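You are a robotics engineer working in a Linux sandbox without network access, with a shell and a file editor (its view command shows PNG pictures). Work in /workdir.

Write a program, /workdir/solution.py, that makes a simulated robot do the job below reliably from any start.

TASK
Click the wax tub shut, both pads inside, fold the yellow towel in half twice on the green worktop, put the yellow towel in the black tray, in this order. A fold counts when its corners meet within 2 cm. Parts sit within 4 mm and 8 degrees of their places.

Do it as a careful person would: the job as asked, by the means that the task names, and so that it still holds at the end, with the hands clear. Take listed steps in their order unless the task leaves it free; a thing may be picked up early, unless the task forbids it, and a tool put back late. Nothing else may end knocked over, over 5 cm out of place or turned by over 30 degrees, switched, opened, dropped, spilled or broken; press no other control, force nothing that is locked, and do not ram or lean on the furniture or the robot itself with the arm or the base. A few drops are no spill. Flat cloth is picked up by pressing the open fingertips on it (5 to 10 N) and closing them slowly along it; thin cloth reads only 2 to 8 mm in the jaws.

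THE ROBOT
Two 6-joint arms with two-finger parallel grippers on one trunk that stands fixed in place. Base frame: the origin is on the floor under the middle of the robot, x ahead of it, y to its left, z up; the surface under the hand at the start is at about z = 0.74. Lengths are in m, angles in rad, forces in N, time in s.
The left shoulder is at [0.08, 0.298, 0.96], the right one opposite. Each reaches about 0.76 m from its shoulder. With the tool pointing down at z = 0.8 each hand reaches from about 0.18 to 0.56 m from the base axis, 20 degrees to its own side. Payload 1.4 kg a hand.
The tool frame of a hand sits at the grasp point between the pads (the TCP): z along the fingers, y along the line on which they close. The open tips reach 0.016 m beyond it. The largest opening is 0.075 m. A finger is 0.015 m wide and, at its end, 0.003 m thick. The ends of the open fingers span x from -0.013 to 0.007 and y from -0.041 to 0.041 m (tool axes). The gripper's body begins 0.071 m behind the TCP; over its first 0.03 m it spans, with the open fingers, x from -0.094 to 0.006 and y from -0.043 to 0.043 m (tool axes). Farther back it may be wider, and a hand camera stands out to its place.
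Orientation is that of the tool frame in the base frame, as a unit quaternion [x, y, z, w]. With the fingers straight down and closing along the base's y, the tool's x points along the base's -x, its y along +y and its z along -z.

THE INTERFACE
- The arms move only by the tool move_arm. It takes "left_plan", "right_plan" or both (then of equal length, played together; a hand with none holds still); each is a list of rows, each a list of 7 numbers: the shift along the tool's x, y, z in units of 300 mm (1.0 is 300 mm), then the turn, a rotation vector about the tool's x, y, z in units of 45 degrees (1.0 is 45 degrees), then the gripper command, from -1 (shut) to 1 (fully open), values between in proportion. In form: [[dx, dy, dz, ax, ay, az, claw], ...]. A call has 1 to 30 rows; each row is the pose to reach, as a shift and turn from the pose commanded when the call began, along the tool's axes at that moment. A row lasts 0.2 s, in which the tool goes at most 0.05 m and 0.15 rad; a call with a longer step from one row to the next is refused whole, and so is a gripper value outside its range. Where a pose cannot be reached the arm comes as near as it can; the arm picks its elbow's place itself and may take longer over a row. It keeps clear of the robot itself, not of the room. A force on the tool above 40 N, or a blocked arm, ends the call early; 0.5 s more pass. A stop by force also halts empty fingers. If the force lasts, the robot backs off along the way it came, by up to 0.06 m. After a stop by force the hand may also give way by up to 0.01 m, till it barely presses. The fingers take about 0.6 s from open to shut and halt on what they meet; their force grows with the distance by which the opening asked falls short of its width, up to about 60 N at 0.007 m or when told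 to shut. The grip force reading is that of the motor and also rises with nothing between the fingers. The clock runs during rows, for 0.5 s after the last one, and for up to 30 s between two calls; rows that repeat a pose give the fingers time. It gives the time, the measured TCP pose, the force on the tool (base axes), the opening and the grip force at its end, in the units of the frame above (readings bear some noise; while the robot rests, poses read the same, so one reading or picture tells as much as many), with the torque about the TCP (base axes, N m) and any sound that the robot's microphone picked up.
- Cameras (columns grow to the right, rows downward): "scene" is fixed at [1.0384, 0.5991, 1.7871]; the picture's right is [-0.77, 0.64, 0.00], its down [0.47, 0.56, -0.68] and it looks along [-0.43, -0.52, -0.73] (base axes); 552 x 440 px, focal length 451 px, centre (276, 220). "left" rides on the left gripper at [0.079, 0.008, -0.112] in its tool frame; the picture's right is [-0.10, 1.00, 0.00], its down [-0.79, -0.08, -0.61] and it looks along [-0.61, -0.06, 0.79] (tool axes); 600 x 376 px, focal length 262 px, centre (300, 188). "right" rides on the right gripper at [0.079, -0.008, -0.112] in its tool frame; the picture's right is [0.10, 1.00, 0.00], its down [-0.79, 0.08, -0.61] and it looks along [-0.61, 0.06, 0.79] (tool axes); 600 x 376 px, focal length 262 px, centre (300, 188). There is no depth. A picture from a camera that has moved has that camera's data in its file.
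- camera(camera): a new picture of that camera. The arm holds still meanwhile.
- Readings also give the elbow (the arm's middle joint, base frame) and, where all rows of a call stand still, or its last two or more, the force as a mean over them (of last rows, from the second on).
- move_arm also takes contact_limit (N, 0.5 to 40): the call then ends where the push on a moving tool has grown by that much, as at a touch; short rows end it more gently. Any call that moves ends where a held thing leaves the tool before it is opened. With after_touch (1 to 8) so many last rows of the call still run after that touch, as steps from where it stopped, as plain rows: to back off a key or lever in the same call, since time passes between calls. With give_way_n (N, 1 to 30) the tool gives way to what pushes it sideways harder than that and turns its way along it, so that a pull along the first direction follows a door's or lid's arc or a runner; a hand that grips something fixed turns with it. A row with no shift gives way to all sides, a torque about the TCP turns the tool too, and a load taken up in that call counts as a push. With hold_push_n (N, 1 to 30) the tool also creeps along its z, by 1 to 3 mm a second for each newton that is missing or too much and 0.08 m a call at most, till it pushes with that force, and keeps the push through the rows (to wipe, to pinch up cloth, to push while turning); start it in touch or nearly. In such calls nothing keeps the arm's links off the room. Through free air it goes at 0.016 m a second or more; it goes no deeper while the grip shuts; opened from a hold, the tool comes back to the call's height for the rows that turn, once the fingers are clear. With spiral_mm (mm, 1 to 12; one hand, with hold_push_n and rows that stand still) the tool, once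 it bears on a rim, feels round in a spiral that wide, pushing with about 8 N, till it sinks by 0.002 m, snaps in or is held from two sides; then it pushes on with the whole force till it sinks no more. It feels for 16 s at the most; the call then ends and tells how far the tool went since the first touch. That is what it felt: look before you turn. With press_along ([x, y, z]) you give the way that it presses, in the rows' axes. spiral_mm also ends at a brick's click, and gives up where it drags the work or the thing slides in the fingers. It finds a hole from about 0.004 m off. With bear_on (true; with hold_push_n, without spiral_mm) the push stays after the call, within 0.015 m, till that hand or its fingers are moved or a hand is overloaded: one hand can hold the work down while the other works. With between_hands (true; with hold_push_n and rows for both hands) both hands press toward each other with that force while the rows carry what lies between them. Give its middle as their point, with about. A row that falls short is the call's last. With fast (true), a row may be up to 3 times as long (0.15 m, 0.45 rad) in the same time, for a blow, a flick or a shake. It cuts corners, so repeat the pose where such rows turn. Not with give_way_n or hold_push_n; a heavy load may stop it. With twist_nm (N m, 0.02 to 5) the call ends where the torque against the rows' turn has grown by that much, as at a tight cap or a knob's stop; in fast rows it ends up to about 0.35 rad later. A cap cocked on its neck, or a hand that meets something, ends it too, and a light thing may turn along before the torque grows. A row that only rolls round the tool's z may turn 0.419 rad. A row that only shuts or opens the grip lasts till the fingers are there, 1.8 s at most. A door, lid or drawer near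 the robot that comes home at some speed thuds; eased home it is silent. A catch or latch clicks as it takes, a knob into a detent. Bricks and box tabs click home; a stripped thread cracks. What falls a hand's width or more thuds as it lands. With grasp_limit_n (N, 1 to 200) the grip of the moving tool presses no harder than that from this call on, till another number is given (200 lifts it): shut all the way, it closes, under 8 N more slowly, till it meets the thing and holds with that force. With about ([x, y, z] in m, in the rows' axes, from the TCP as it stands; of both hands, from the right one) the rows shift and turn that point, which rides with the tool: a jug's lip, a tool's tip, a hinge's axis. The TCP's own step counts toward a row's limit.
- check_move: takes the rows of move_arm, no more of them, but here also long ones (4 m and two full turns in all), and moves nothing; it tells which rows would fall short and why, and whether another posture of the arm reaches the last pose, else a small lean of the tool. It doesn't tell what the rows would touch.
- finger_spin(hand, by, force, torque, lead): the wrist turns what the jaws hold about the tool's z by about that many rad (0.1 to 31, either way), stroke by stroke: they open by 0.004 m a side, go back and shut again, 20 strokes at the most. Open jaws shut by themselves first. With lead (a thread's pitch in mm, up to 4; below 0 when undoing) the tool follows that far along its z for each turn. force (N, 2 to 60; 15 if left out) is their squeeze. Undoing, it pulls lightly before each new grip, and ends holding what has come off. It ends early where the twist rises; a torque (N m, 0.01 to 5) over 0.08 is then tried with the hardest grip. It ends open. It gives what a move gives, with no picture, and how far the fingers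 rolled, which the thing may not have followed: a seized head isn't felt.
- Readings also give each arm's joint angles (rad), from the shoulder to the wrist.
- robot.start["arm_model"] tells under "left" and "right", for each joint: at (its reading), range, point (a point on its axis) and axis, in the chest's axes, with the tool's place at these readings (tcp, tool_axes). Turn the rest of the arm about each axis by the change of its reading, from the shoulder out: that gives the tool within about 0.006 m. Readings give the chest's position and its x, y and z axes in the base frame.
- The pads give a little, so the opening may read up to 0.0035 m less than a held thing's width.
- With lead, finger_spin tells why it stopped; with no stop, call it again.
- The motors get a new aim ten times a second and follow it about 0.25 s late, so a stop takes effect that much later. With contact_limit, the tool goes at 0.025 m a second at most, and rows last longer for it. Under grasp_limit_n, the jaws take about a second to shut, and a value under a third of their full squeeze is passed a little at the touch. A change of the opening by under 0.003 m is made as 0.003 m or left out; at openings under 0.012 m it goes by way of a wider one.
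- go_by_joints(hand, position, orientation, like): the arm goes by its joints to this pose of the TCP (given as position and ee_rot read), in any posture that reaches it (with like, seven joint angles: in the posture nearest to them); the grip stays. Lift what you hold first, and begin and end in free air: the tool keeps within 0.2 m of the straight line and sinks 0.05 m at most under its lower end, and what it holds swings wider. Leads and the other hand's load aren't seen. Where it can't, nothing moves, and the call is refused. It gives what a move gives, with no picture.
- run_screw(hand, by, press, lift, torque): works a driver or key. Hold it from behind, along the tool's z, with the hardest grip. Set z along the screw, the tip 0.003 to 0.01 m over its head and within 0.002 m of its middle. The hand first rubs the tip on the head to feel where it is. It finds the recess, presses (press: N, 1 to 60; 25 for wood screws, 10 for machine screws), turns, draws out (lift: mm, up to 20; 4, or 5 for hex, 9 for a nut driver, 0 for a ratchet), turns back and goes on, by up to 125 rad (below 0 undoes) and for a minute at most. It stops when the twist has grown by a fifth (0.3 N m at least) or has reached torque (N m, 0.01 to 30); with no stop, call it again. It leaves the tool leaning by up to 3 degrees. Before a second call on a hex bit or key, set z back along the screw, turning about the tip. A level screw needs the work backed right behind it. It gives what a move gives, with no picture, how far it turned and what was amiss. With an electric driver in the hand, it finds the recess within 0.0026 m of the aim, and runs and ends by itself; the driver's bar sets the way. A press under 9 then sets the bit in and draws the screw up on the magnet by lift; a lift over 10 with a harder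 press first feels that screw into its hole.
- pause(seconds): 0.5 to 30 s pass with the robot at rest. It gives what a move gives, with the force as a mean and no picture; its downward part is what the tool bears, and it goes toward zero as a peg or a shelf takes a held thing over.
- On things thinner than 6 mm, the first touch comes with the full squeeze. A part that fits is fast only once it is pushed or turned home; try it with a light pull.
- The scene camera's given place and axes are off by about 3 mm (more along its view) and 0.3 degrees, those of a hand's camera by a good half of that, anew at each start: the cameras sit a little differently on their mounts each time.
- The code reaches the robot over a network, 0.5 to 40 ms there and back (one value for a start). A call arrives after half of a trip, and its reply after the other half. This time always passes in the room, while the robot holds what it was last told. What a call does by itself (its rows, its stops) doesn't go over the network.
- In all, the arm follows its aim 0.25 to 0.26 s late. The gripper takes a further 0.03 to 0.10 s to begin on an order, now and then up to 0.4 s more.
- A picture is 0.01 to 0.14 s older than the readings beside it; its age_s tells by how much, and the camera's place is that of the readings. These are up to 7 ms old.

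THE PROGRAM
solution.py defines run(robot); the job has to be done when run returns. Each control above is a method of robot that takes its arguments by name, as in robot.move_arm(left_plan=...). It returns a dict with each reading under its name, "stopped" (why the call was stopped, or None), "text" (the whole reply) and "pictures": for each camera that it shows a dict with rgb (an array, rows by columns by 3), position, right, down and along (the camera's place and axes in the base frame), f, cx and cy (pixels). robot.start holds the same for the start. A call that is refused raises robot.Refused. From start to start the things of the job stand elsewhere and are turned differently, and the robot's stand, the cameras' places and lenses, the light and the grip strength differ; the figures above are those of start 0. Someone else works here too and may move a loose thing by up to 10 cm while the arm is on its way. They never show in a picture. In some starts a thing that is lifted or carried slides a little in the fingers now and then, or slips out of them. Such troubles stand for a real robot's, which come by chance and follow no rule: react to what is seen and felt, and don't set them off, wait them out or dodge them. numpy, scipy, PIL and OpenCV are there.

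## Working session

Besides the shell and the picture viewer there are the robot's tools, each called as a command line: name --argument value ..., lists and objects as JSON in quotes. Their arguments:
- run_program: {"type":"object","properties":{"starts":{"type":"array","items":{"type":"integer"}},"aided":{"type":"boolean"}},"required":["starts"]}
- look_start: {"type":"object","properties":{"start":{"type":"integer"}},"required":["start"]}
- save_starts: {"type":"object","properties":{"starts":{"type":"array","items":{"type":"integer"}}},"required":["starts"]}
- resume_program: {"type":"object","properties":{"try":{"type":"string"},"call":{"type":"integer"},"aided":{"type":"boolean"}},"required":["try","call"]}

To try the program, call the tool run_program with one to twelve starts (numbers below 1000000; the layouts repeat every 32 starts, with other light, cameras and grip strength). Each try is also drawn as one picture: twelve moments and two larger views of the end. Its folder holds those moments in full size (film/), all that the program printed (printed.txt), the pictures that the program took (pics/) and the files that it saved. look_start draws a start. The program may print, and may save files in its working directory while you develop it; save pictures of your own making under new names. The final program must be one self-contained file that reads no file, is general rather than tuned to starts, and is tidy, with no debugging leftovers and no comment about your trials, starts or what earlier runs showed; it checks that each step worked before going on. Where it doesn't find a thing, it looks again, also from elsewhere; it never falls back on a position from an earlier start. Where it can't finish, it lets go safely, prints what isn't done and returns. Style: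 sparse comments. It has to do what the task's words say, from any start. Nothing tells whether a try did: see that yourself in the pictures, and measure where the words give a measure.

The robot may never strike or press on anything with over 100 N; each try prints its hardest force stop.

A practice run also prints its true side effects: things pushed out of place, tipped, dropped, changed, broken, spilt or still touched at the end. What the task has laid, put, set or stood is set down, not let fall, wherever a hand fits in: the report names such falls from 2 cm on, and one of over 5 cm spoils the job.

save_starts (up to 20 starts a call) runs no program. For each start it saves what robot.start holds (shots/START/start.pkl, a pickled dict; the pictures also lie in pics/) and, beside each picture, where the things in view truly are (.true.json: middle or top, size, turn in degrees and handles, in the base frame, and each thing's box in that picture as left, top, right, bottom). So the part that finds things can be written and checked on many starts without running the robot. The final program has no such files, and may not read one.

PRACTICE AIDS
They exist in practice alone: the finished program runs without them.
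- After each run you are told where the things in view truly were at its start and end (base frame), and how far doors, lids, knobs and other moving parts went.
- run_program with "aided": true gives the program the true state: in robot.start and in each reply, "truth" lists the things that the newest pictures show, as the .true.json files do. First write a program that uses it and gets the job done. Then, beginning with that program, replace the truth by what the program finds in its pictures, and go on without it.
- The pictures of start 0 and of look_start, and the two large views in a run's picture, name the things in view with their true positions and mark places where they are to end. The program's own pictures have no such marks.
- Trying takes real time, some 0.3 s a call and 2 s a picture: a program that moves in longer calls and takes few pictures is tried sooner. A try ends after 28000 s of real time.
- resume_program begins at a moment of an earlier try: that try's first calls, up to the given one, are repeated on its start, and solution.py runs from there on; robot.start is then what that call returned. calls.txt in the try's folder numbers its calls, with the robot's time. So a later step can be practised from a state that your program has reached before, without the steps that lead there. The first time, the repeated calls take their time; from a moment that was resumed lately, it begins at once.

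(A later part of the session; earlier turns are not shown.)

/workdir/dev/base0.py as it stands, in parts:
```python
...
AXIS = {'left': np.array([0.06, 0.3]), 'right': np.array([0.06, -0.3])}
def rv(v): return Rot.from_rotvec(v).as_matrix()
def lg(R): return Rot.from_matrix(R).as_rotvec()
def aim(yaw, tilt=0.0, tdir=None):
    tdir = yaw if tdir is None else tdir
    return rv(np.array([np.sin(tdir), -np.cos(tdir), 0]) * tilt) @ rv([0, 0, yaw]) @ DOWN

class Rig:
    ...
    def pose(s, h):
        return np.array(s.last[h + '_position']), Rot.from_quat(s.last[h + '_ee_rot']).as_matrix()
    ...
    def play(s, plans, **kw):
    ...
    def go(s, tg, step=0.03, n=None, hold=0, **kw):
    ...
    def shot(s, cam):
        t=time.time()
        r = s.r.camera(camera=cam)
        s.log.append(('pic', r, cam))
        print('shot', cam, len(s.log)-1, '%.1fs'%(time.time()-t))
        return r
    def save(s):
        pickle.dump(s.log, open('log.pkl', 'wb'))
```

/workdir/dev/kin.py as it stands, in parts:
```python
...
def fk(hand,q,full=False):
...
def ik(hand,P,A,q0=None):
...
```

```bash
cd /workdir; python3 -c "
import pickle,numpy as np
np.set_printoptions(precision=3,suppress=True,linewidth=200)
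L=pickle.load(open('runs/003_start0/log.pkl','rb'))
for i in (46,49,52):
    print(i,[l for l in L[i][1]['text'].split('\n') if not l.startswith('right')]); print(L[i][1].keys())
print(L[2][1]['taken'], L[2][1]['truth'])
import sys; sys.path.insert(0,'dev')
from kin import *
for i,l in enumerate(L[:45]):
    if l[0]=='move':
        q=np.array(l[1]['left_joint angles']); P,A=l[2]['left']
        qc,e=ik('left',P,A,q)
        p,a=fk('left',q)
        print(i,(q-qc)[[0,1,3,4,5,6]]*1000, 'q',q[[0,1,3,4,5,6]], (p-l[1]['left_position'])*1000)
"
python3 -c "
from PIL import Image
im=Image.new('RGB',(1800,1128))
for k,n in enumerate(['003_left','005_left','058_left','064_left']):
    im.paste(Image.open(f'/workdir/runs/003_start0/pics/{n}.png').resize((900,564),Image.BICUBIC),((k%2)*900,(k//2)*564))
im.save('/workdir/dev/v.png')"
```

```text
46 ['clock: 33.4', 'left_position: [0.5656, 0.3963, 0.8581]', 'left_ee_rot: [-0.097, 0.991, 0.01, 0.088]', 'left_contact_force: [-2.3, -0.2, 0.4]', 'left_ft_torque: [0.01, -0.06, -0.05]', 'left_grip_width: 0.0751', 'left_grip_force: 0.0', 'left_joint angles: [-0.187, 1.243, 0.0, 0.339, 1.382, 1.576, 0.007]', 'left_elbow: [0.3251, 0.35, 1.045]', 'left hand out of reach, approached as far as the arm can: row 2 (row 2: joint 4 at its end (1 is at the shoulder); short by 0.011 m and 0.017 rad)', "left joints allow a turn about the tool's z of: [0.175, -0.175]", 'chest position: [-0.0, 0.0001, 0.9598]', 'chest axes: [[1.0, 0.0, 0.0], [0.0, 1.0, 0.0], [0.0, 0.0, 1.0]]']
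dict_keys(['stopped', 'text', 'clock', 'left_position', 'left_ee_rot', 'left_contact_force', 'left_ft_torque', 'left_grip_width', 'left_grip_force', 'left_joint angles', 'left_elbow', 'left hand out of reach, approached as far as the arm can', 'right_position', 'right_ee_rot', 'right_contact_force', 'right_ft_torque', 'right_grip_width', 'right_grip_force', 'right_joint angles', 'right_elbow', "left joints allow a turn about the tool's z of", 'chest position', 'chest axes', 'truth'])
49 ['clock: 40.5', 'left_position: [0.4398, 0.3334, 0.7568]', 'left_ee_rot: [-0.011, 1.0, 0.005, 0.024]', 'left_contact_force: [-0.7, -1.1, 3.0]', 'left_ft_torque: [0.12, -0.03, 0.02]', 'left_grip_width: 0.0748', 'left_grip_force: 0.0', 'left_joint angles: [-0.079, 0.794, 0.0, 1.635, 0.665, 1.578, -0.056]', 'left_elbow: [0.2679, 0.3159, 1.145]', "left joints allow a turn about the tool's z of: [2.094, -2.094]", 'chest position: [-0.0, 0.0, 0.9598]', 'chest axes: [[1.0, 0.0, 0.0001], [0.0, 1.0, 0.0001], [-0.0001, -0.0001, 1.0]]', "stopped in row 11 (left hand): the force on the tool changed by as much as was asked; the commanded pose now lies on the row's line, as far along as the tool got"]
dict_keys(['stopped', 'text', 'clock', 'left_position', 'left_ee_rot', 'left_contact_force', 'left_ft_torque', 'left_grip_width', 'left_grip_force', 'left_joint angles', 'left_elbow', 'right_position', 'right_ee_rot', 'right_contact_force', 'right_ft_torque', 'right_grip_width', 'right_grip_force', 'right_joint angles', 'right_elbow', "left joints allow a turn about the tool's z of", 'chest position', 'chest axes', 'stopped in row 11 (left hand)', 'truth'])
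52 ['clock: 44.2', 'left_position: [0.4399, 0.3336, 0.7563]', 'left_ee_rot: [-0.011, 1.0, 0.005, 0.023]', 'left_contact_force: [-3.1, -0.6, 7.6]', 'left_mean force: [-2.17, -0.39, 4.94]', 'left_ft_torque: [0.24, 0.01, 0.02]', 'left_grip_width: 0.0748', 'left_grip_force: 0.0', 'left_joint angles: [-0.079, 0.796, 0.0, 1.634, 0.665, 1.58, -0.056]', 'left_elbow: [0.2679, 0.3159, 1.145]', "left joints allow a turn about the tool's z of: [2.094, -2.094]", 'chest position: [-0.0001, 0.0, 0.9598]', 'chest axes: [[1.0, 0.0, 0.0001], [0.0, 1.0, 0.0001], [-0.0001, -0.0001, 1.0]]']
dict_keys(['stopped', 'text', 'clock', 'left_position', 'left_ee_rot', 'left_contact_force', 'left_mean force', 'left_ft_torque', 'left_grip_width', 'left_grip_force', 'left_joint angles', 'left_elbow', 'right_position', 'right_ee_rot', 'right_contact_force', 'right_mean force', 'right_ft_torque', 'right_grip_width', 'right_grip_force', 'right_joint angles', 'right_elbow', "left joints allow a turn about the tool's z of", 'chest position', 'chest axes', 'truth'])
 [{'name': 'wax tub', 'centre': [0.521, 0.421, 0.772], 'size': [0.059, 0.058, 0.064], 'yaw': -122.0, 'tilt': 0, 'foot_top_z': [0.74, 0.804]}, {'name': 'wax pad', 'centre': [0.546, 0.19, 0.748], 'size': [0.046, 0.046, 0.016], 'yaw': -23.0, 'tilt': 0, 'foot_top_z': [0.74, 0.756]}, {'name': 'wax pad', 'centre': [0.328, 0.356, 0.748], 'size': [0.046, 0.046, 0.016], 'yaw': 1.0, 'tilt': 0, 'foot_top_z': [0.74, 0.756]}, {'name': 'tub lid', 'centre': [0.442, 0.222, 0.747], 'size': [0.06, 0.06, 0.015], 'yaw': 128.0, 'tilt': 0, 'foot_top_z': [0.74, 0.755]}, {'name': 'yellow towel', 'centre': [0.498, -0.047, 0.744], 'corners': [[0.693, -0.206, 0.745], [0.656, 0.147, 0.744], [0.304, 0.104, 0.744], [0.338, -0.238, 0.743]], 'top_z': 0.757, 'own_corners': [[0.304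, 0.104, 0.744], [0.338, -0.238, 0.743], [0.693, -0.206, 0.745], [0.656, 0.147, 0.744]], 'lies_open': 0.97}, {'name': 'green worktop', 'top': [0.602, -0.05, 0.74], 'size': [1.18, 0.67], 'yaw': -90.0}, {'name': 'black tray', 'top': [0.46, -0.4, 0.744], 'size': [0.248, 0.248], 'yaw': -90.0}]
0 [-0.385 -0.712  0.864 -0.467 -1.424 -0.394] q [0.112 0.009 1.862 1.265 1.576 0.106] [-0.129 -0.316 -0.045]
1 [  5.812 -32.884  38.449 -30.643   7.205   3.101] q [-0.251  0.862  0.958  1.122  1.578  0.003] [ 0.383 -0.111  0.117]
3 [  3.812 -23.937  -5.618  37.469   7.205   3.101] q [-0.253  0.888  1.042  1.045  1.578  0.003] [-0.223  0.152  0.059]
6 [  3.295 -28.969   5.63   11.255   7.115   2.592] q [-0.253  0.888  1.044  1.023  1.578  0.003] [-0.151  0.059  0.437]
7 [  2.781 -25.063  13.008   6.968   7.026   2.086] q [-0.253  0.897  1.042  1.023  1.578  0.003] [-0.175  0.05   0.232]
8 [  2.28  -22.703  16.411   5.277   6.931   1.588] q [-0.253  0.904  1.037  1.025  1.578  0.003] [0.028 0.076 0.087]
9 [  1.759 -24.393  15.069   0.238   6.848   1.079] q [-0.253  0.908  1.025  1.025  1.578  0.003] [-0.203  0.192 -0.245]
10 [  0.745 -24.945  20.595  -7.736   6.672   0.081] q [-0.253  0.918  1.011  1.026  1.578  0.003] [-0.314  0.31  -0.129]
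11 [  1.738 -24.739  19.632 -12.979   6.497  -0.91 ] q [-0.251  0.929  0.99   1.03   1.578  0.003] [ 0.021 -0.353 -0.327]
12 [  2.74  -13.612   0.088  -3.531   6.686   0.015] q [-0.251  0.929  0.991  1.03   1.578  0.003] [ 0.058 -0.52  -0.18 ]
13 [  1.753  -5.155 -17.131   3.156   6.865   1.004] q [-0.253  0.927  0.993  1.028  1.578  0.003] [0.181 0.361 0.248]
14 [  2.766   4.909 -23.843  11.758   7.03    2.042] q [-0.253  0.927  1.005  1.028  1.578  0.003] [-0.094  0.14  -0.078]
15 [  3.784  12.96  -31.385  20.207   7.182   3.078] q [-0.253  0.925  1.016  1.028  1.578  0.003] [0.094 0.14  0.5  ]
16 [  4.823  20.905 -20.527  21.423   5.274   4.16 ] q [-0.253  0.923  1.045  1.021  1.576  0.003] [ 0.096 -0.529  0.47 ]
17 [  5.896  30.735 -17.643  19.818   5.566   5.154] q [-0.253  0.923  1.066  1.011  1.576  0.003] [ 0.04  -0.622  0.139]
18 [ 3.812 13.057 15.393  1.462  5.205  3.101] q [-0.253  0.925  1.063  1.009  1.576  0.003] [ 0.    -0.548 -0.262]
19 [ 5.78  11.731 10.831  2.349  5.546  5.04 ] q [-0.253  0.925  1.056  1.011  1.576  0.003] [-0.022 -0.666  0.136]
20 [ 5.747 10.396 13.284  1.23   5.888  6.976] q [-0.255  0.925  1.056  1.011  1.576  0.003] [-0.561  0.047 -0.064]
21 [ 5.711  9.048 15.762 -1.901  6.229  8.911] q [-0.257  0.925  1.056  1.009  1.576  0.003] [-0.229  0.184 -0.279]
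22 [ 6.674  7.683 14.273 -1.049  6.57  10.844] q [-0.258  0.925  1.052  1.011  1.576  0.003] [-0.114 -0.292  0.202]
23 [ 8.593  4.919 19.361 -3.378  7.25  13.703] q [-0.26   0.925  1.052  1.011  1.576  0.002] [-0.369 -0.636 -0.098]
24 [ 7.491  2.522 13.839 -5.354  7.796 13.579] q [-0.265  0.925  1.042  1.011  1.576 -0.002] [ 0.215 -0.238  0.338]
25 [ 3.576  5.074  5.097 -3.219  7.192  8.705] q [-0.265  0.925  1.038  1.011  1.576 -0.003] [-0.104 -0.699  0.12 ]
26 [-0.339  7.741  0.182 -1.013  6.543  4.849] q [-0.265  0.925  1.038  1.011  1.576 -0.003] [-0.304 -0.099 -0.08 ]
27 [-1.259 10.387 -4.694  1.188  5.877  1.988] q [-0.262  0.925  1.038  1.011  1.576 -0.002] [-0.417 -0.522 -0.081]
28 [-5.174 13.032 -9.583  1.394  5.221 -1.874] q [-0.262  0.925  1.038  1.009  1.576 -0.002] [-0.045  0.104 -0.187]
29 [ -7.1    15.627 -14.364   3.544   4.556  -5.738] q [-0.26   0.925  1.038  1.009  1.576 -0.002] [ 0.103  0.082 -0.187]
30 [ -6.046  16.11  -18.924   5.597   3.864  -9.624] q [-0.255  0.923  1.038  1.009  1.576 -0.002] [0.553 0.437 0.628]
31 [-0.189 10.97  -9.462  1.351  5.202 -1.891] q [-0.257  0.923  1.038  1.009  1.576 -0.002] [0.61  0.561 0.828]
32 [-0.189 11.795 -6.979 -1.944  5.202 -1.891] q [-0.257  0.923  1.038  1.009  1.576 -0.002] [0.61  0.561 0.828]
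33 [-0.189 12.619 -4.496 -5.238  5.202 -1.891] q [-0.257  0.923  1.038  1.009  1.576 -0.002] [0.61  0.561 0.828]
34 [-0.189 13.435 -1.987 -6.554  5.204 -1.885] q [-0.257  0.923  1.038  1.011  1.576 -0.002] [0.137 0.437 0.733]
35 [-0.189 14.26   0.496 -9.848  5.204 -1.885] q [-0.257  0.923  1.038  1.011  1.576 -0.002] [0.237 0.537 0.633]
36 [-0.189 15.885  5.571 -9.539  5.212 -1.867] q [-0.257  0.923  1.038  1.018  1.576 -0.002] [-0.216  0.102  0.459]
37 [ -0.188  16.769  11.932 -13.787   5.205  -1.899] q [-0.257  0.923  1.038  1.021  1.576 -0.002] [-0.025  0.416  0.273]
38 [-0.189 15.877  5.628 -6.595  5.215 -1.859] q [-0.257  0.923  1.038  1.021  1.576 -0.002] [0.375 0.316 0.273]
39 [-0.189 14.229  0.662 -0.006  5.215 -1.859] q [-0.257  0.923  1.038  1.021  1.576 -0.002] [0.375 0.216 0.273]
40 [-0.189 12.58  -4.304  6.584  5.215 -1.859] q [-0.257  0.923  1.038  1.021  1.576 -0.002] [0.175 0.616 0.273]
41 [-0.189 10.932 -9.271 13.173  5.215 -1.86 ] q [-0.257  0.923  1.038  1.021  1.576 -0.002] [0.375 0.116 0.373]
42 [ -0.189   9.288 -14.275  17.8     5.213  -1.865] q [-0.257  0.923  1.038  1.019  1.576 -0.002] [0.247 0.54  0.363]
43 [ -0.189   7.652 -17.33   17.485   5.207  -1.878] q [-0.257  0.923  1.04   1.012  1.576 -0.002] [-0.045  0.231  0.144]
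44 [-0.189 10.958 -9.423  4.317  5.205 -1.883] q [-0.257  0.923  1.038  1.012  1.576 -0.002] [0.201 0.175 0.536]
```

View /workdir/dev/v.png

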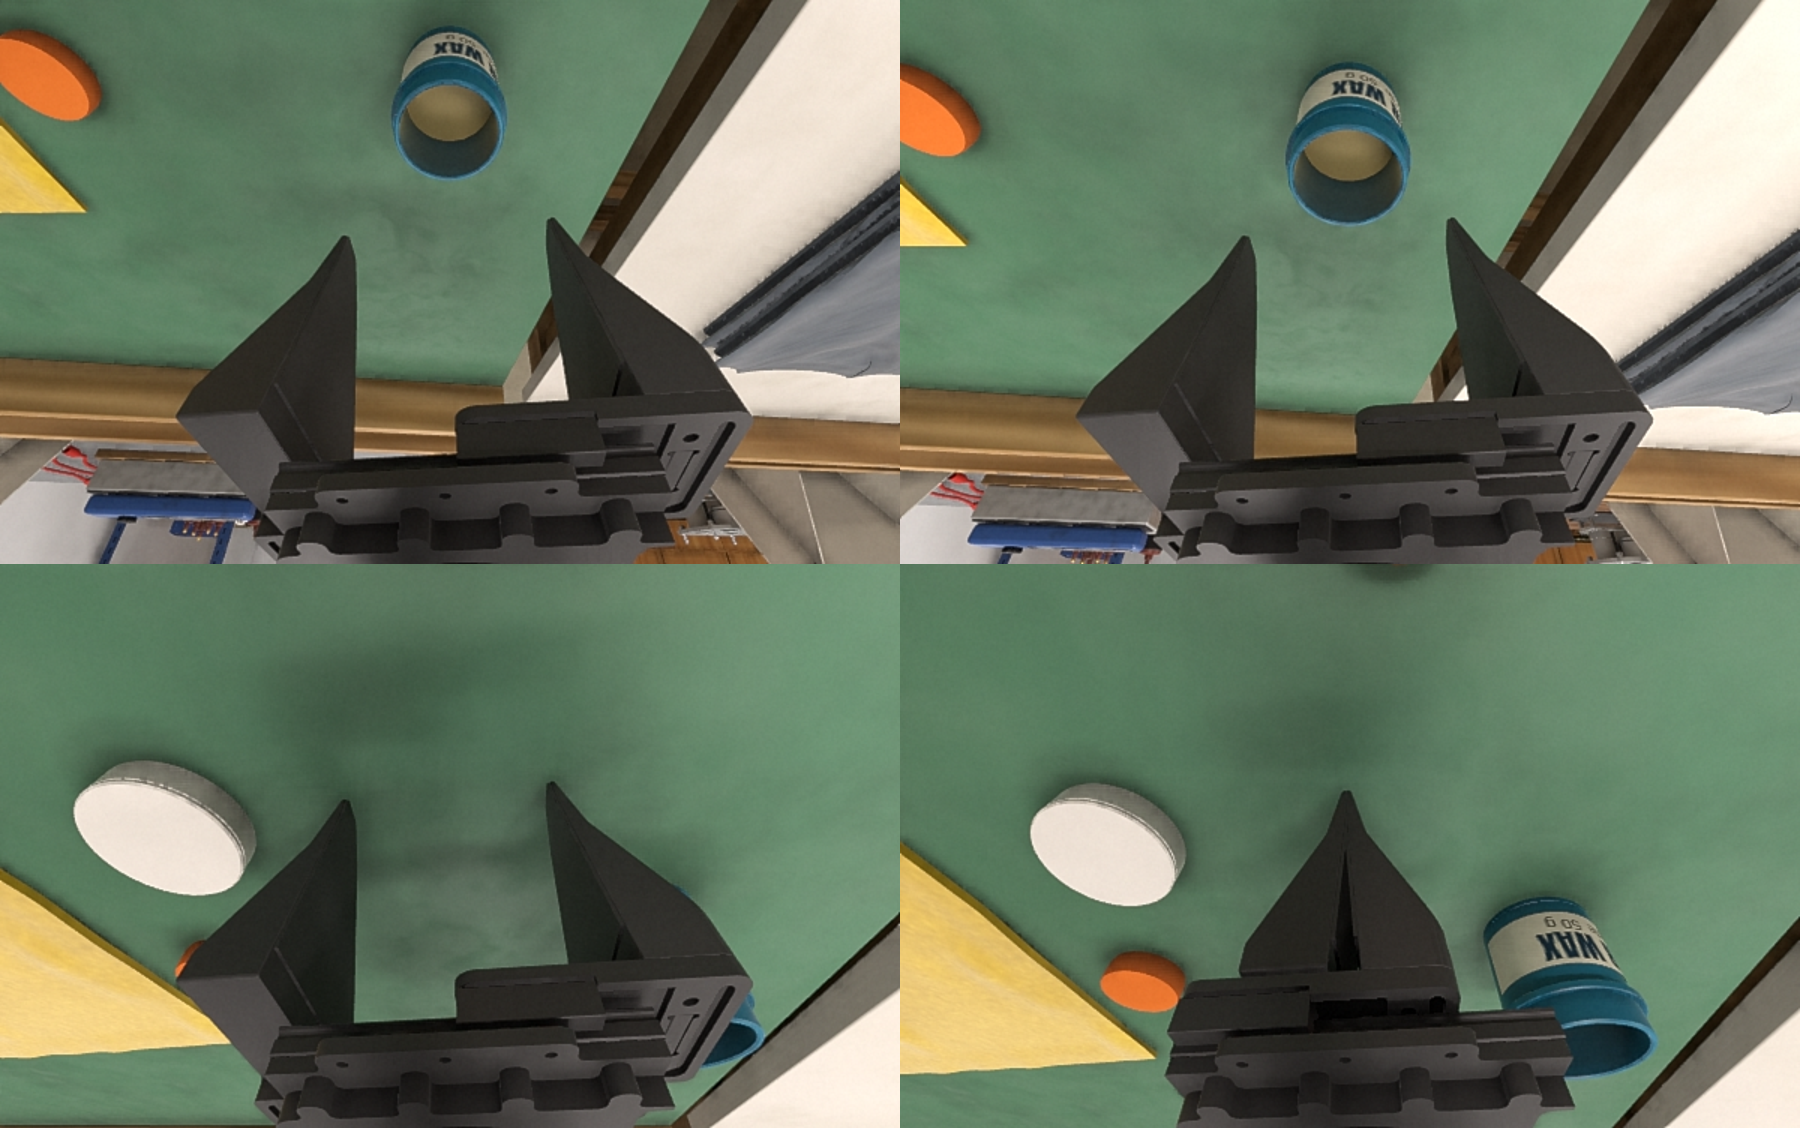

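```bash
cd /workdir; cat > dev/a1.py <<'E'
import pickle,numpy as np,sys
np.set_printoptions(precision=3,suppress=True,linewidth=200)
sys.path.insert(0,'dev')
from kin import *
L=pickle.load(open('runs/003_start0/log.pkl','rb'))
X=[];Y=[]
for i,l in enumerate(L[:45]):
    if l[0]=='move':
        q=np.array(l[1]['left_joint angles']); P,A=l[2]['left']
        qc,e=ik('left',P,A,q)
        p,a,pts,axs=fk('left',q,True)
        J=np.vstack([np.cross(axs,p-pts).T,axs.T])
        tau=J.T@np.r_[l[1]['left_contact_force'],l[1]['left_ft_torque']]
        X.append(q-qc);Y.append(tau)
X=np.array(X);Y=np.array(Y)
for j in (0,1,3,4,5,6):
    c=np.polyfit(X[:,j],Y[:,j],1); print(j,c,np.std(Y[:,j]-np.polyval(c,X[:,j])),np.std(Y[:,j]))
E
python3 dev/a1.py
cat > dev/a2.py <<'E'
import pickle,numpy as np,json,cv2
from scipy.optimize import least_squares
from scipy.spatial.transform import Rotation as Rot
np.set_printoptions(precision=2,suppress=True,linewidth=200)
# draw truth in hand pictures
def proj(c,P):
    d=np.atleast_2d(P)-c['position']; z=d@c['along']
    return np.c_[c['cx']+c['f']*(d@c['right'])/z,c['cy']+c['f']*(d@c['down'])/z]
ims=[]
for s in (0,1,2,3,4,5):
    st=pickle.load(open(f'shots/{s}/start.pkl','rb')); T=json.load(open(f'shots/{s}/pics/000_scene.true.json'))['things']
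    c=st['pictures']['left']; im=c['rgb'].copy()
    a=np.linspace(0,6.28,40)
    for t in T:
        if 'own_corners' in t: cv2.polylines(im,[proj(c,np.array(t['own_corners'])).astype(np.int32)],True,(255,0,255))
        elif 'foot_top_z' in t:
            for z in t['foot_top_z']:
                r=t['size'][0]/2
                cv2.polylines(im,[proj(c,np.c_[t['centre'][0]+r*np.cos(a),t['centre'][1]+r*np.sin(a),z+0*a]).astype(np.int32)],True,(255,0,255))
    ims.append(im)
cv2.imwrite('dev/v.png',np.vstack([np.hstack(ims[:3]),np.hstack(ims[3:])])[...,::-1])
E
python3 dev/a2.py
```

```text
0 [31.642 -0.013] 0.2629513838348596 0.28366041977469547
1 [-14.612   0.236] 0.5897387471269283 0.6334839739959042
3 [59.351  0.152] 0.4715982214773711 0.9845591973497666
4 [-34.229   0.17 ] 0.6535380717499866 0.7613753794925833
5 [-5.729  0.036] 0.10415920986756827 0.10449247250549241
6 [3.972 0.002] 0.03207241102349928 0.037154242832293356
```

View /workdir/dev/v.png

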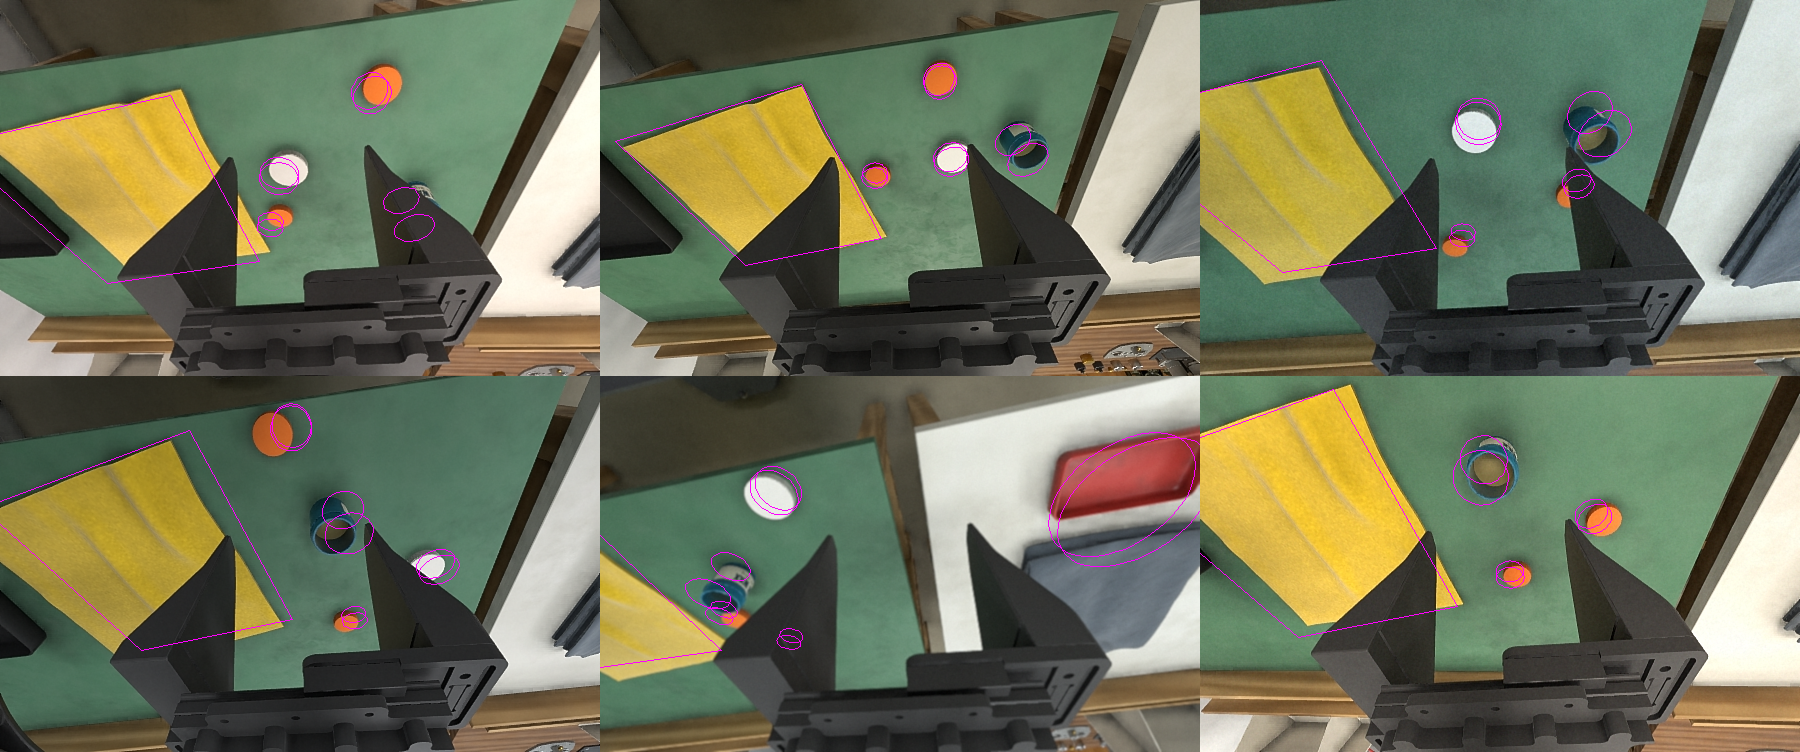

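```bash
cd /workdir; cat >> dev/base0.py <<'E'

JI=[0,1,3,4,5,6]
class Kin:
    def __init__(s, m, chest):
        s.at=np.array(m['at'])[JI]; s.lo,s.hi=np.array(m['range'])[JI].T
        s.pt=np.array(m['point'])[JI]+chest; s.ax=np.array(m['axis'])[JI]; s.ax/=np.linalg.norm(s.ax,axis=1)[:,None]
        s.tcp=np.array(m['tcp'])+chest; s.R0=Rot.from_matrix(np.array(m['tool_axes']).T).as_matrix()
    def fk(s,q,jac=False):
        R=np.eye(3); t=np.zeros(3); pts=np.zeros((6,3)); axs=np.zeros((6,3))
        Rs=rv(s.ax*(q-s.at)[:,None])
        for i in range(6):
            pts[i]=R@s.pt[i]+t; axs[i]=R@s.ax[i]
            t=R@(s.pt[i]-Rs[i]@s.pt[i])+t; R=R@Rs[i]
        p=R@s.tcp+t; A=R@s.R0
        return (p,A,np.vstack([np.cross(axs,p-pts).T,axs.T])) if jac else (p,A)
    def ik(s,P,A,q):
        W=np.array([1,1,1,.3,.3,.3])
        for it in range(60):
            p,a,J=s.fk(q,True); e=np.r_[P-p,lg(A@a.T)]*W
            if np.linalg.norm(e)<2e-5: break
            J=J*W[:,None]; dq=J.T@np.linalg.solve(J@J.T+2e-5*np.eye(6),e)
            q=np.clip(q+dq*min(1,.3/np.abs(dq).max()),s.lo,s.hi)
        return q,np.linalg.norm(e)
def mk(robot):
    g=Rig(robot); g.k={h:Kin(robot.start['arm_model'][h],np.array([0,0,0.96])) for h in AXIS}
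    return g
def qm(g,h): return np.array(g.last[h+'_joint angles'])[JI]
E
cat > dev/e2.py <<'E'
def run(robot):
    g = mk(robot); h='left'; k=g.k[h]
    T = robot.start['truth']
    tub = np.array([t for t in T if t['name']=='wax tub'][0]['centre'])
    g.go({'right': ([0.25,-0.35,0.97], aim(0))})
    for (x,y,z,yaw,tilt) in [(.40,.28,.9,0,0),(.45,.2,.88,-15,10),(.35,.2,.92,-30,0),(.5,.35,.9,10,20),(.38,.35,.86,-20,0),(.42,.22,.86,30,0),(.5,.25,.9,0,30),(.4,.28,.95,0,-10)]:
        g.go({h: ([x,y,z], aim(np.radians(yaw),np.radians(tilt)))},hold=3); g.shot(h)
    g.go({h: ([.42,.28,.88], aim(0,np.radians(10)))},hold=3)
    q0,_=k.ik(*g.cmd[h],qm(g,h))
    amp=np.array([.02,.06,.06,.06,.04,.04])
    seq=np.r_[np.arange(1,9),np.arange(7,-9,-1),np.arange(-7,1)]/8
    for i,u in enumerate(seq):
        q=q0+amp*u*np.array([1,1,-1,1,1,1])
        g.play({h:[(*k.fk(q),1.0)]*3})
        print('DQ',(q-q0)*1000,(k.ik(*g.pose(h),qm(g,h))[0]-q)*1000)
        if i%2: g.shot(h)
    d = tub[:2]-AXIS['left']; yaw=np.arctan2(d[1],d[0])
    for z,tl,dr in ((0.86,0,0.0),(0.83,0,0),(0.83,15,0.0),(0.825,30,0),(0.84,0,-0.03)):
        g.go({h: (np.r_[tub[:2]+dr*d/np.linalg.norm(d),z], aim(yaw,np.radians(tl)))},hold=3); g.shot(h)
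    g.save()
E
cat dev/base0.py dev/e2.py > solution.py
```

```text
(no output)
```

run_program --starts '[2,23]' --aided true

```text
start 2: the program ran to its end; ended at 68 s after 76 calls; force stops 0; side effects: none; picture: runs/004_start2/film.png
truly, at the start (base frame, m): wax tub middle [0.426, 0.425, 0.772], turned 135.0 degrees; wax pad middle [0.539, 0.415, 0.748], turned 43.0 degrees; wax pad middle [0.638, 0.208, 0.748], turned -52.0 degrees; tub lid middle [0.418, 0.275, 0.747], turned 55.0 degrees; yellow towel middle [0.516, -0.048, 0.744], its own corners [[0.322, 0.102, 0.744], [0.357, -0.24, 0.743], [0.712, -0.206, 0.745], [0.673, 0.147, 0.744]], 98% lying open; green worktop top [0.602, -0.05, 0.74], turned -90.0 degrees; black tray top [0.46, -0.4, 0.744], turned -90.0 degrees
truly, at the end (base frame, m): wax tub middle [0.426, 0.425, 0.772], turned 135.0 degrees; wax pad middle [0.539, 0.415, 0.748], turned 43.0 degrees; wax pad middle [0.638, 0.208, 0.748], turned -52.0 degrees; tub lid middle [0.418, 0.275, 0.747], turned 55.0 degrees; yellow towel middle [0.516, -0.048, 0.744], its own corners [[0.322, 0.102, 0.744], [0.357, -0.24, 0.743], [0.712, -0.206, 0.745], [0.673, 0.147, 0.744]], 98% lying open; green worktop top [0.602, -0.05, 0.74], turned -90.0 degrees; black tray top [0.46, -0.4, 0.744], turned -90.0 degrees; black tray middle [0.46, -0.4, 0.76], turned -90.0 degrees
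 -4.374 ] rot [0.1 1.1 0.1] F [2.6, -0.8, 1.3] w 0.075 0.2 None [] 0.7s
DQ [-17.5 -52.5  52.5 -52.5 -35.  -35. ] [ 4.9733 18.5152 -8.0727  9.0029  2.2025  5.6118]
  52.0 left cmd [0.42   0.2817 0.8846] err [-1.1983 -1.2398 -3.8006] rot [-0.   0.7 -0.1] F [1.4, 0.1, -0.6] w 0.075 0.1 None [] 0.7s
DQ [-15. -45.  45. -45. -30. -30.] [ 3.1356 10.9245  0.3499  0.723  -0.6729  1.0525]
shot left 56 0.6s
  53.1 left cmd [0.42   0.2814 0.8838] err [-1.2095 -1.0493 -3.1291] rot [-0.1  0.1 -0.3] F [-1.4, 0.7, -1.1] w 0.075 0.0 None [] 0.7s
DQ [-12.5 -37.5  37.5 -37.5 -25.  -25. ] [ 1.8588  1.8747 10.441  -9.7631 -3.3656 -2.944 ]
  54.3 left cmd [0.42   0.2812 0.8831] err [-2.5162 -0.659  -2.5595] rot [-0.1  0.1 -0.6] F [-2.1, 1.1, -0.6] w 0.075 0.1 None [] 0.5s
DQ [-10. -30.  30. -30. -20. -20.] [  1.1505  -4.588   17.1073 -11.1677  -4.4144  -8.6064]
shot left 59 0.4s
  55.4 left cmd [0.42   0.2809 0.8823] err [-3.3186 -0.6689 -2.0917] rot [-0.2 -0.1 -0.3] F [-2.9, -0.2, -0.8] w 0.075 0.1 None [] 0.7s
DQ [ -7.5 -22.5  22.5 -22.5 -15.  -15. ] [  0.7546 -11.0557  24.3075 -15.3578  -4.3644  -3.9992]
  56.5 left cmd [0.42   0.2806 0.8815] err [-3.3166  0.121  -0.4259] rot [-0.3 -0.4 -0.5] F [-2.9, 0.6, -1.0] w 0.075 0.0 None [] 0.8s
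DQ [ -5. -15.  15. -15. -10. -10.] [ -2.2163 -17.9495  27.1326 -16.7146  -7.5501  -9.6588]
shot left 62 0.5s
  57.7 left cmd [0.42   0.2803 0.8808] err [-3.0104  0.6106  1.3381] rot [-0.5 -0.6 -0.6] F [-4.7, 1.3, -0.2] w 0.075 0.0 None [] 0.7s
DQ [-2.5 -7.5  7.5 -7.5 -5.  -5. ] [ -4.5974 -22.0958  25.6874 -14.5726 -10.5036 -12.7445]
  58.8 left cmd [0.42 0.28 0.88] err [-3.3  1.3  1.8] rot [-0.3 -0.7 -0. ] F [-3.9, 0.4, 0.4] w 0.075 0.2 None [] 0.9s
DQ [0. 0. 0. 0. 0. 0.] [ -5.4988 -24.7923  27.6024 -14.8021  -6.3711  -4.9598]
shot left 65 0.4s
  60.9 left cmd [0.426 0.425 0.86 ] err [-2.6  1.3  1.5] rot [ 0.4 -0.5  0.5] F [-5.2, -1.3, -1.0] w 0.075 0.1 None [] 1.4s
shot left 67 0.5s
  62.5 left cmd [0.426 0.425 0.83 ] err [2.2 2.7 9.1] rot [ 0.6 -1.1  0.6] F [0.9, 0.3, 0.9] w 0.075 0.1 None [] 1.4s
shot left 69 0.6s
  64.2 left cmd [0.426 0.425 0.83 ] err [-3.   0.3 -6.3] rot [-0.4  1.5  0.4] F [3.8, 1.1, -0.2] w 0.075 0.0 None [] 0.9s
shot left 71 0.6s
  65.9 left cmd [0.426 0.425 0.825] err [-2.5  0.6 -5.9] rot [-0.5  1.5  0.3] F [3.6, 1.8, -0.4] w 0.075 0.2 None [] 1.2s
shot left 73 0.5s
  68.1 left cmd [0.3976 0.4153 0.84  ] err [-3.1101  0.596   2.9   ] rot [ 0.4 -0.4  0.5] F [-4.8, -1.4, 0.4] w 0.075 0.1 None [] 1.6s
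shot left 75 0.5s

start 23: the program ran to its end; ended at 70 s after 76 calls; force stops 0; side effects: none; picture: runs/004_start23/film.png
truly, at the start (base frame, m): wax tub middle [0.305, 0.269, 0.772], turned 70.0 degrees; wax pad middle [0.513, 0.287, 0.748], turned 16.0 degrees; wax pad middle [0.473, 0.436, 0.748], turned 115.0 degrees; tub lid middle [0.309, 0.426, 0.747], turned -157.0 degrees; yellow towel middle [0.521, 0.004, 0.744], its own corners [[0.313, 0.134, 0.744], [0.381, -0.202, 0.743], [0.731, -0.135, 0.745], [0.659, 0.213, 0.744]], 98% lying open; green worktop top [0.552, 0.0, 0.74], turned -90.0 degrees; black tray top [0.41, -0.35, 0.744], turned -90.0 degrees; black tray middle [0.41, -0.35, 0.76], turned -90.0 degrees
truly, at the end (base frame, m): wax tub middle [0.305, 0.269, 0.772], turned 70.0 degrees; wax pad middle [0.513, 0.287, 0.748], turned 16.0 degrees; wax pad middle [0.473, 0.436, 0.748], turned 115.0 degrees; tub lid middle [0.309, 0.426, 0.747], turned -157.0 degrees; yellow towel middle [0.521, 0.004, 0.744], its own corners [[0.313, 0.134, 0.744], [0.381, -0.202, 0.743], [0.731, -0.135, 0.745], [0.659, 0.213, 0.744]], 98% lying open; green worktop top [0.552, 0.0, 0.74], turned -90.0 degrees; black tray top [0.41, -0.35, 0.744], turned -90.0 degrees; black tray middle [0.41, -0.35, 0.76], turned -90.0 degrees
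 [0.3 1.1 0.1] F [3.0, -0.7, 0.5] w 0.0749 0.0 None [] 0.8s
DQ [-17.5 -52.5  52.5 -52.5 -35.  -35. ] [  5.9736  18.9143 -11.2061  11.8492   6.3865   6.1746]
  53.4 left cmd [0.42   0.2817 0.8846] err [-0.6932 -0.941  -2.9043] rot [ 0.1  0.7 -0.1] F [1.3, 0.2, 0.4] w 0.0749 0.1 None [] 0.9s
DQ [-15. -45.  45. -45. -30. -30.] [ 3.1913 11.6374 -4.437   4.862   1.3276  0.8987]
shot left 56 0.4s
  54.6 left cmd [0.42   0.2815 0.8838] err [-0.7052 -0.6504 -2.0322] rot [-0.   0.2 -0.2] F [-1.6, -0.5, -0.1] w 0.0749 0.0 None [] 0.7s
DQ [-12.5 -37.5  37.5 -37.5 -25.  -25. ] [ 1.5053  2.4884  4.9587 -4.6292 -1.2204 -1.4969]
  55.7 left cmd [0.42   0.2812 0.8831] err [-1.8128 -1.2599 -1.462 ] rot [-0.2  0.1 -0.4] F [-2.0, 0.6, -1.4] w 0.0749 0.0 None [] 0.7s
DQ [-10. -30.  30. -30. -20. -20.] [ 2.4049 -3.3551 10.8078 -6.1534 -3.755  -3.4006]
shot left 59 0.5s
  56.9 left cmd [0.42   0.2809 0.8823] err [-2.3161 -0.7696 -0.5936] rot [-0.2 -0.2 -0.4] F [-3.0, 0.8, -0.9] w 0.0749 0.0 None [] 0.6s
DQ [ -7.5 -22.5  22.5 -22.5 -15.  -15. ] [  1.0854 -10.9846  17.9729 -11.0734  -4.4197  -5.6617]
  58.0 left cmd [0.42   0.2806 0.8815] err [-2.215  -0.1795  0.1729] rot [-0.3 -0.6 -0.5] F [-3.0, -0.2, -1.0] w 0.0749 0.0 None [] 0.6s
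DQ [ -5. -15.  15. -15. -10. -10.] [ -1.4668 -18.1359  24.9616 -18.3406  -7.2412  -8.9238]
shot left 62 0.6s
  59.2 left cmd [0.42   0.2803 0.8808] err [-3.2096  0.7104  1.1374] rot [-0.4 -0.5 -0.4] F [-4.1, 0.4, -1.6] w 0.0749 0.1 None [] 0.8s
DQ [-2.5 -7.5  7.5 -7.5 -5.  -5. ] [ -4.1087 -20.7899  24.6644 -12.7941  -8.3087 -10.4639]
  60.3 left cmd [0.42 0.28 0.88] err [-2.7  1.   1.1] rot [-0.6 -0.3 -0.3] F [-4.4, 0.2, -0.9] w 0.0749 0.0 None [] 0.7s
DQ [0. 0. 0. 0. 0. 0.] [ -6.4136 -16.6184  19.0425  -8.6331 -11.1585  -9.449 ]
shot left 65 0.5s
  62.3 left cmd [0.305 0.269 0.86 ] err [ 2.3 -0.6 -2. ] rot [-0.1  0.2  1.1] F [2.7, 0.6, 0.1] w 0.0749 0.2 None [] 1.4s
shot left 67 0.6s
  63.8 left cmd [0.305 0.269 0.83 ] err [ 2.3 -0.7  4.9] rot [-0.2 -0.8  1. ] F [1.2, 0.4, 1.4] w 0.0749 0.0 None [] 0.8s
shot left 69 0.6s
  65.6 left cmd [0.305 0.269 0.83 ] err [-0.8 -0.2 -1.2] rot [-0.3  1.2  0.6] F [2.7, -0.4, -0.5] w 0.0749 0.1 None [] 1.2s
shot left 71 0.5s
  67.3 left cmd [0.305 0.269 0.825] err [ 0.2 -0.8 -0.7] rot [-0.3  1.   0.2] F [2.7, 0.2, 0.5] w 0.0749 0.0 None [] 1.1s
shot left 73 0.5s
  69.5 left cmd [0.2752 0.2728 0.84  ] err [-3.6373  1.5341 -0.5   ] rot [ 0.4 -0.4  0.2] F [-2.5, 0.1, 0.2] w 0.0749 0.1 None [] 1.6s
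shot left 75 0.6s
```

```bash
cd /workdir; cat > dev/a3.py <<'E'
import pickle,numpy as np,json,cv2,sys
from scipy.optimize import least_squares
from scipy.spatial.transform import Rotation as Rot
np.set_printoptions(precision=1,suppress=True,linewidth=200)
def proj(p,R,P):
    d=(np.atleast_2d(P)-p)@R
    return np.array([300,188])+262*d[:,:2]/d[:,2:]
def feats(rgb):
    f=np.log(rgb.astype(np.float32)+6); return f[...,0]-f[...,1],f[...,2]-f[...,1],f[...,1]
a=np.linspace(0,2*np.pi,90,endpoint=False)
def cyl(c,r,z0,z1): return np.vstack([np.c_[c[0]+r*np.cos(a),c[1]+r*np.sin(a),z+0*a] for z in (z0,z1)])
dirs=np.c_[np.cos(a[::3]),np.sin(a[::3])]
from skimage import measure
E
python3 -c "import skimage" ; python3 -c "import matplotlib; print('mpl')"; grep DQ runs/004_start2/printed.txt | cut -c1-200 | head -34 | awk 'NR%2==0'; python3 -c "
from PIL import Image
import glob
im=Image.new('RGB',(1800,1200))
k=0
import pickle
for s in (2,23):
  L=pickle.load(open(f'/workdir/runs/004_start{s}/log.pkl','rb'))
  for i in (69,71,73):
    im.paste(Image.fromarray(L[i][1]['pictures']['left']['rgb']).crop((200,20,400,220)).resize((600,600),Image.BICUBIC),((k%3)*600,(k//3)*600));k+=1
im.save('/workdir/dev/v.png')"
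```

```text
DQ [  5.  15. -15.  15.  10.  10.] [ 1.2926 11.8994  0.4968 -2.7776 -6.3576 -3.865 ]
DQ [ 10.  30. -30.  30.  20.  20.] [-1.3689 -1.2534 14.4658 -7.8147 -6.3976 -8.1417]
DQ [ 15.  45. -45.  45.  30.  30.] [ -3.8706 -16.1652  19.8392 -10.7836  -9.9392 -12.0486]
DQ [ 20.  60. -60.  60.  40.  40.] [ -8.8539 -22.3991  21.7807 -10.5962  -9.7671  -8.4831]
DQ [ 15.  45. -45.  45.  30.  30.] [-4.4423 -8.3453  2.1199  6.0058  0.4473  0.835 ]
DQ [ 10.  30. -30.  30.  20.  20.] [  0.0737   7.7769 -14.6777   9.4357   9.2925  10.2112]
DQ [  5.  15. -15.  15.  10.  10.] [  0.8646  21.2143 -17.4804  12.7226   6.1842   8.8954]
DQ [0. 0. 0. 0. 0. 0.] [  6.143   31.6317 -21.6468  19.3591  15.6287   9.1575]
DQ [ -5. -15.  15. -15. -10. -10.] [  7.5256  28.9639 -17.7745  14.0973   7.384    6.7711]
DQ [-10. -30.  30. -30. -20. -20.] [  8.7332  28.3784 -17.6294  15.1239  11.2998  11.4592]
DQ [-15. -45.  45. -45. -30. -30.] [  7.9132  20.7694 -11.2772  10.9947  12.357    8.4778]
DQ [-20. -60.  60. -60. -40. -40.] [  7.7615  24.4179 -14.1303  14.6632   7.3275  10.9099]
DQ [-15. -45.  45. -45. -30. -30.] [ 3.1356 10.9245  0.3499  0.723  -0.6729  1.0525]
DQ [-10. -30.  30. -30. -20. -20.] [  1.1505  -4.588   17.1073 -11.1677  -4.4144  -8.6064]
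DQ [ -5. -15.  15. -15. -10. -10.] [ -2.2163 -17.9495  27.1326 -16.7146  -7.5501  -9.6588]
DQ [0. 0. 0. 0. 0. 0.] [ -5.4988 -24.7923  27.6024 -14.8021  -6.3711  -4.9598]Traceback (most recent call last):
  File "<string>", line 1, in <module>
    import skimage
ModuleNotFoundError: No module named 'skimage'
Traceback (most recent call last):
  File "<string>", line 1, in <module>
    import matplotlib; print('mpl')
    ^^^^^^^^^^^^^^^^^
ModuleNotFoundError: No module named 'matplotlib'
```

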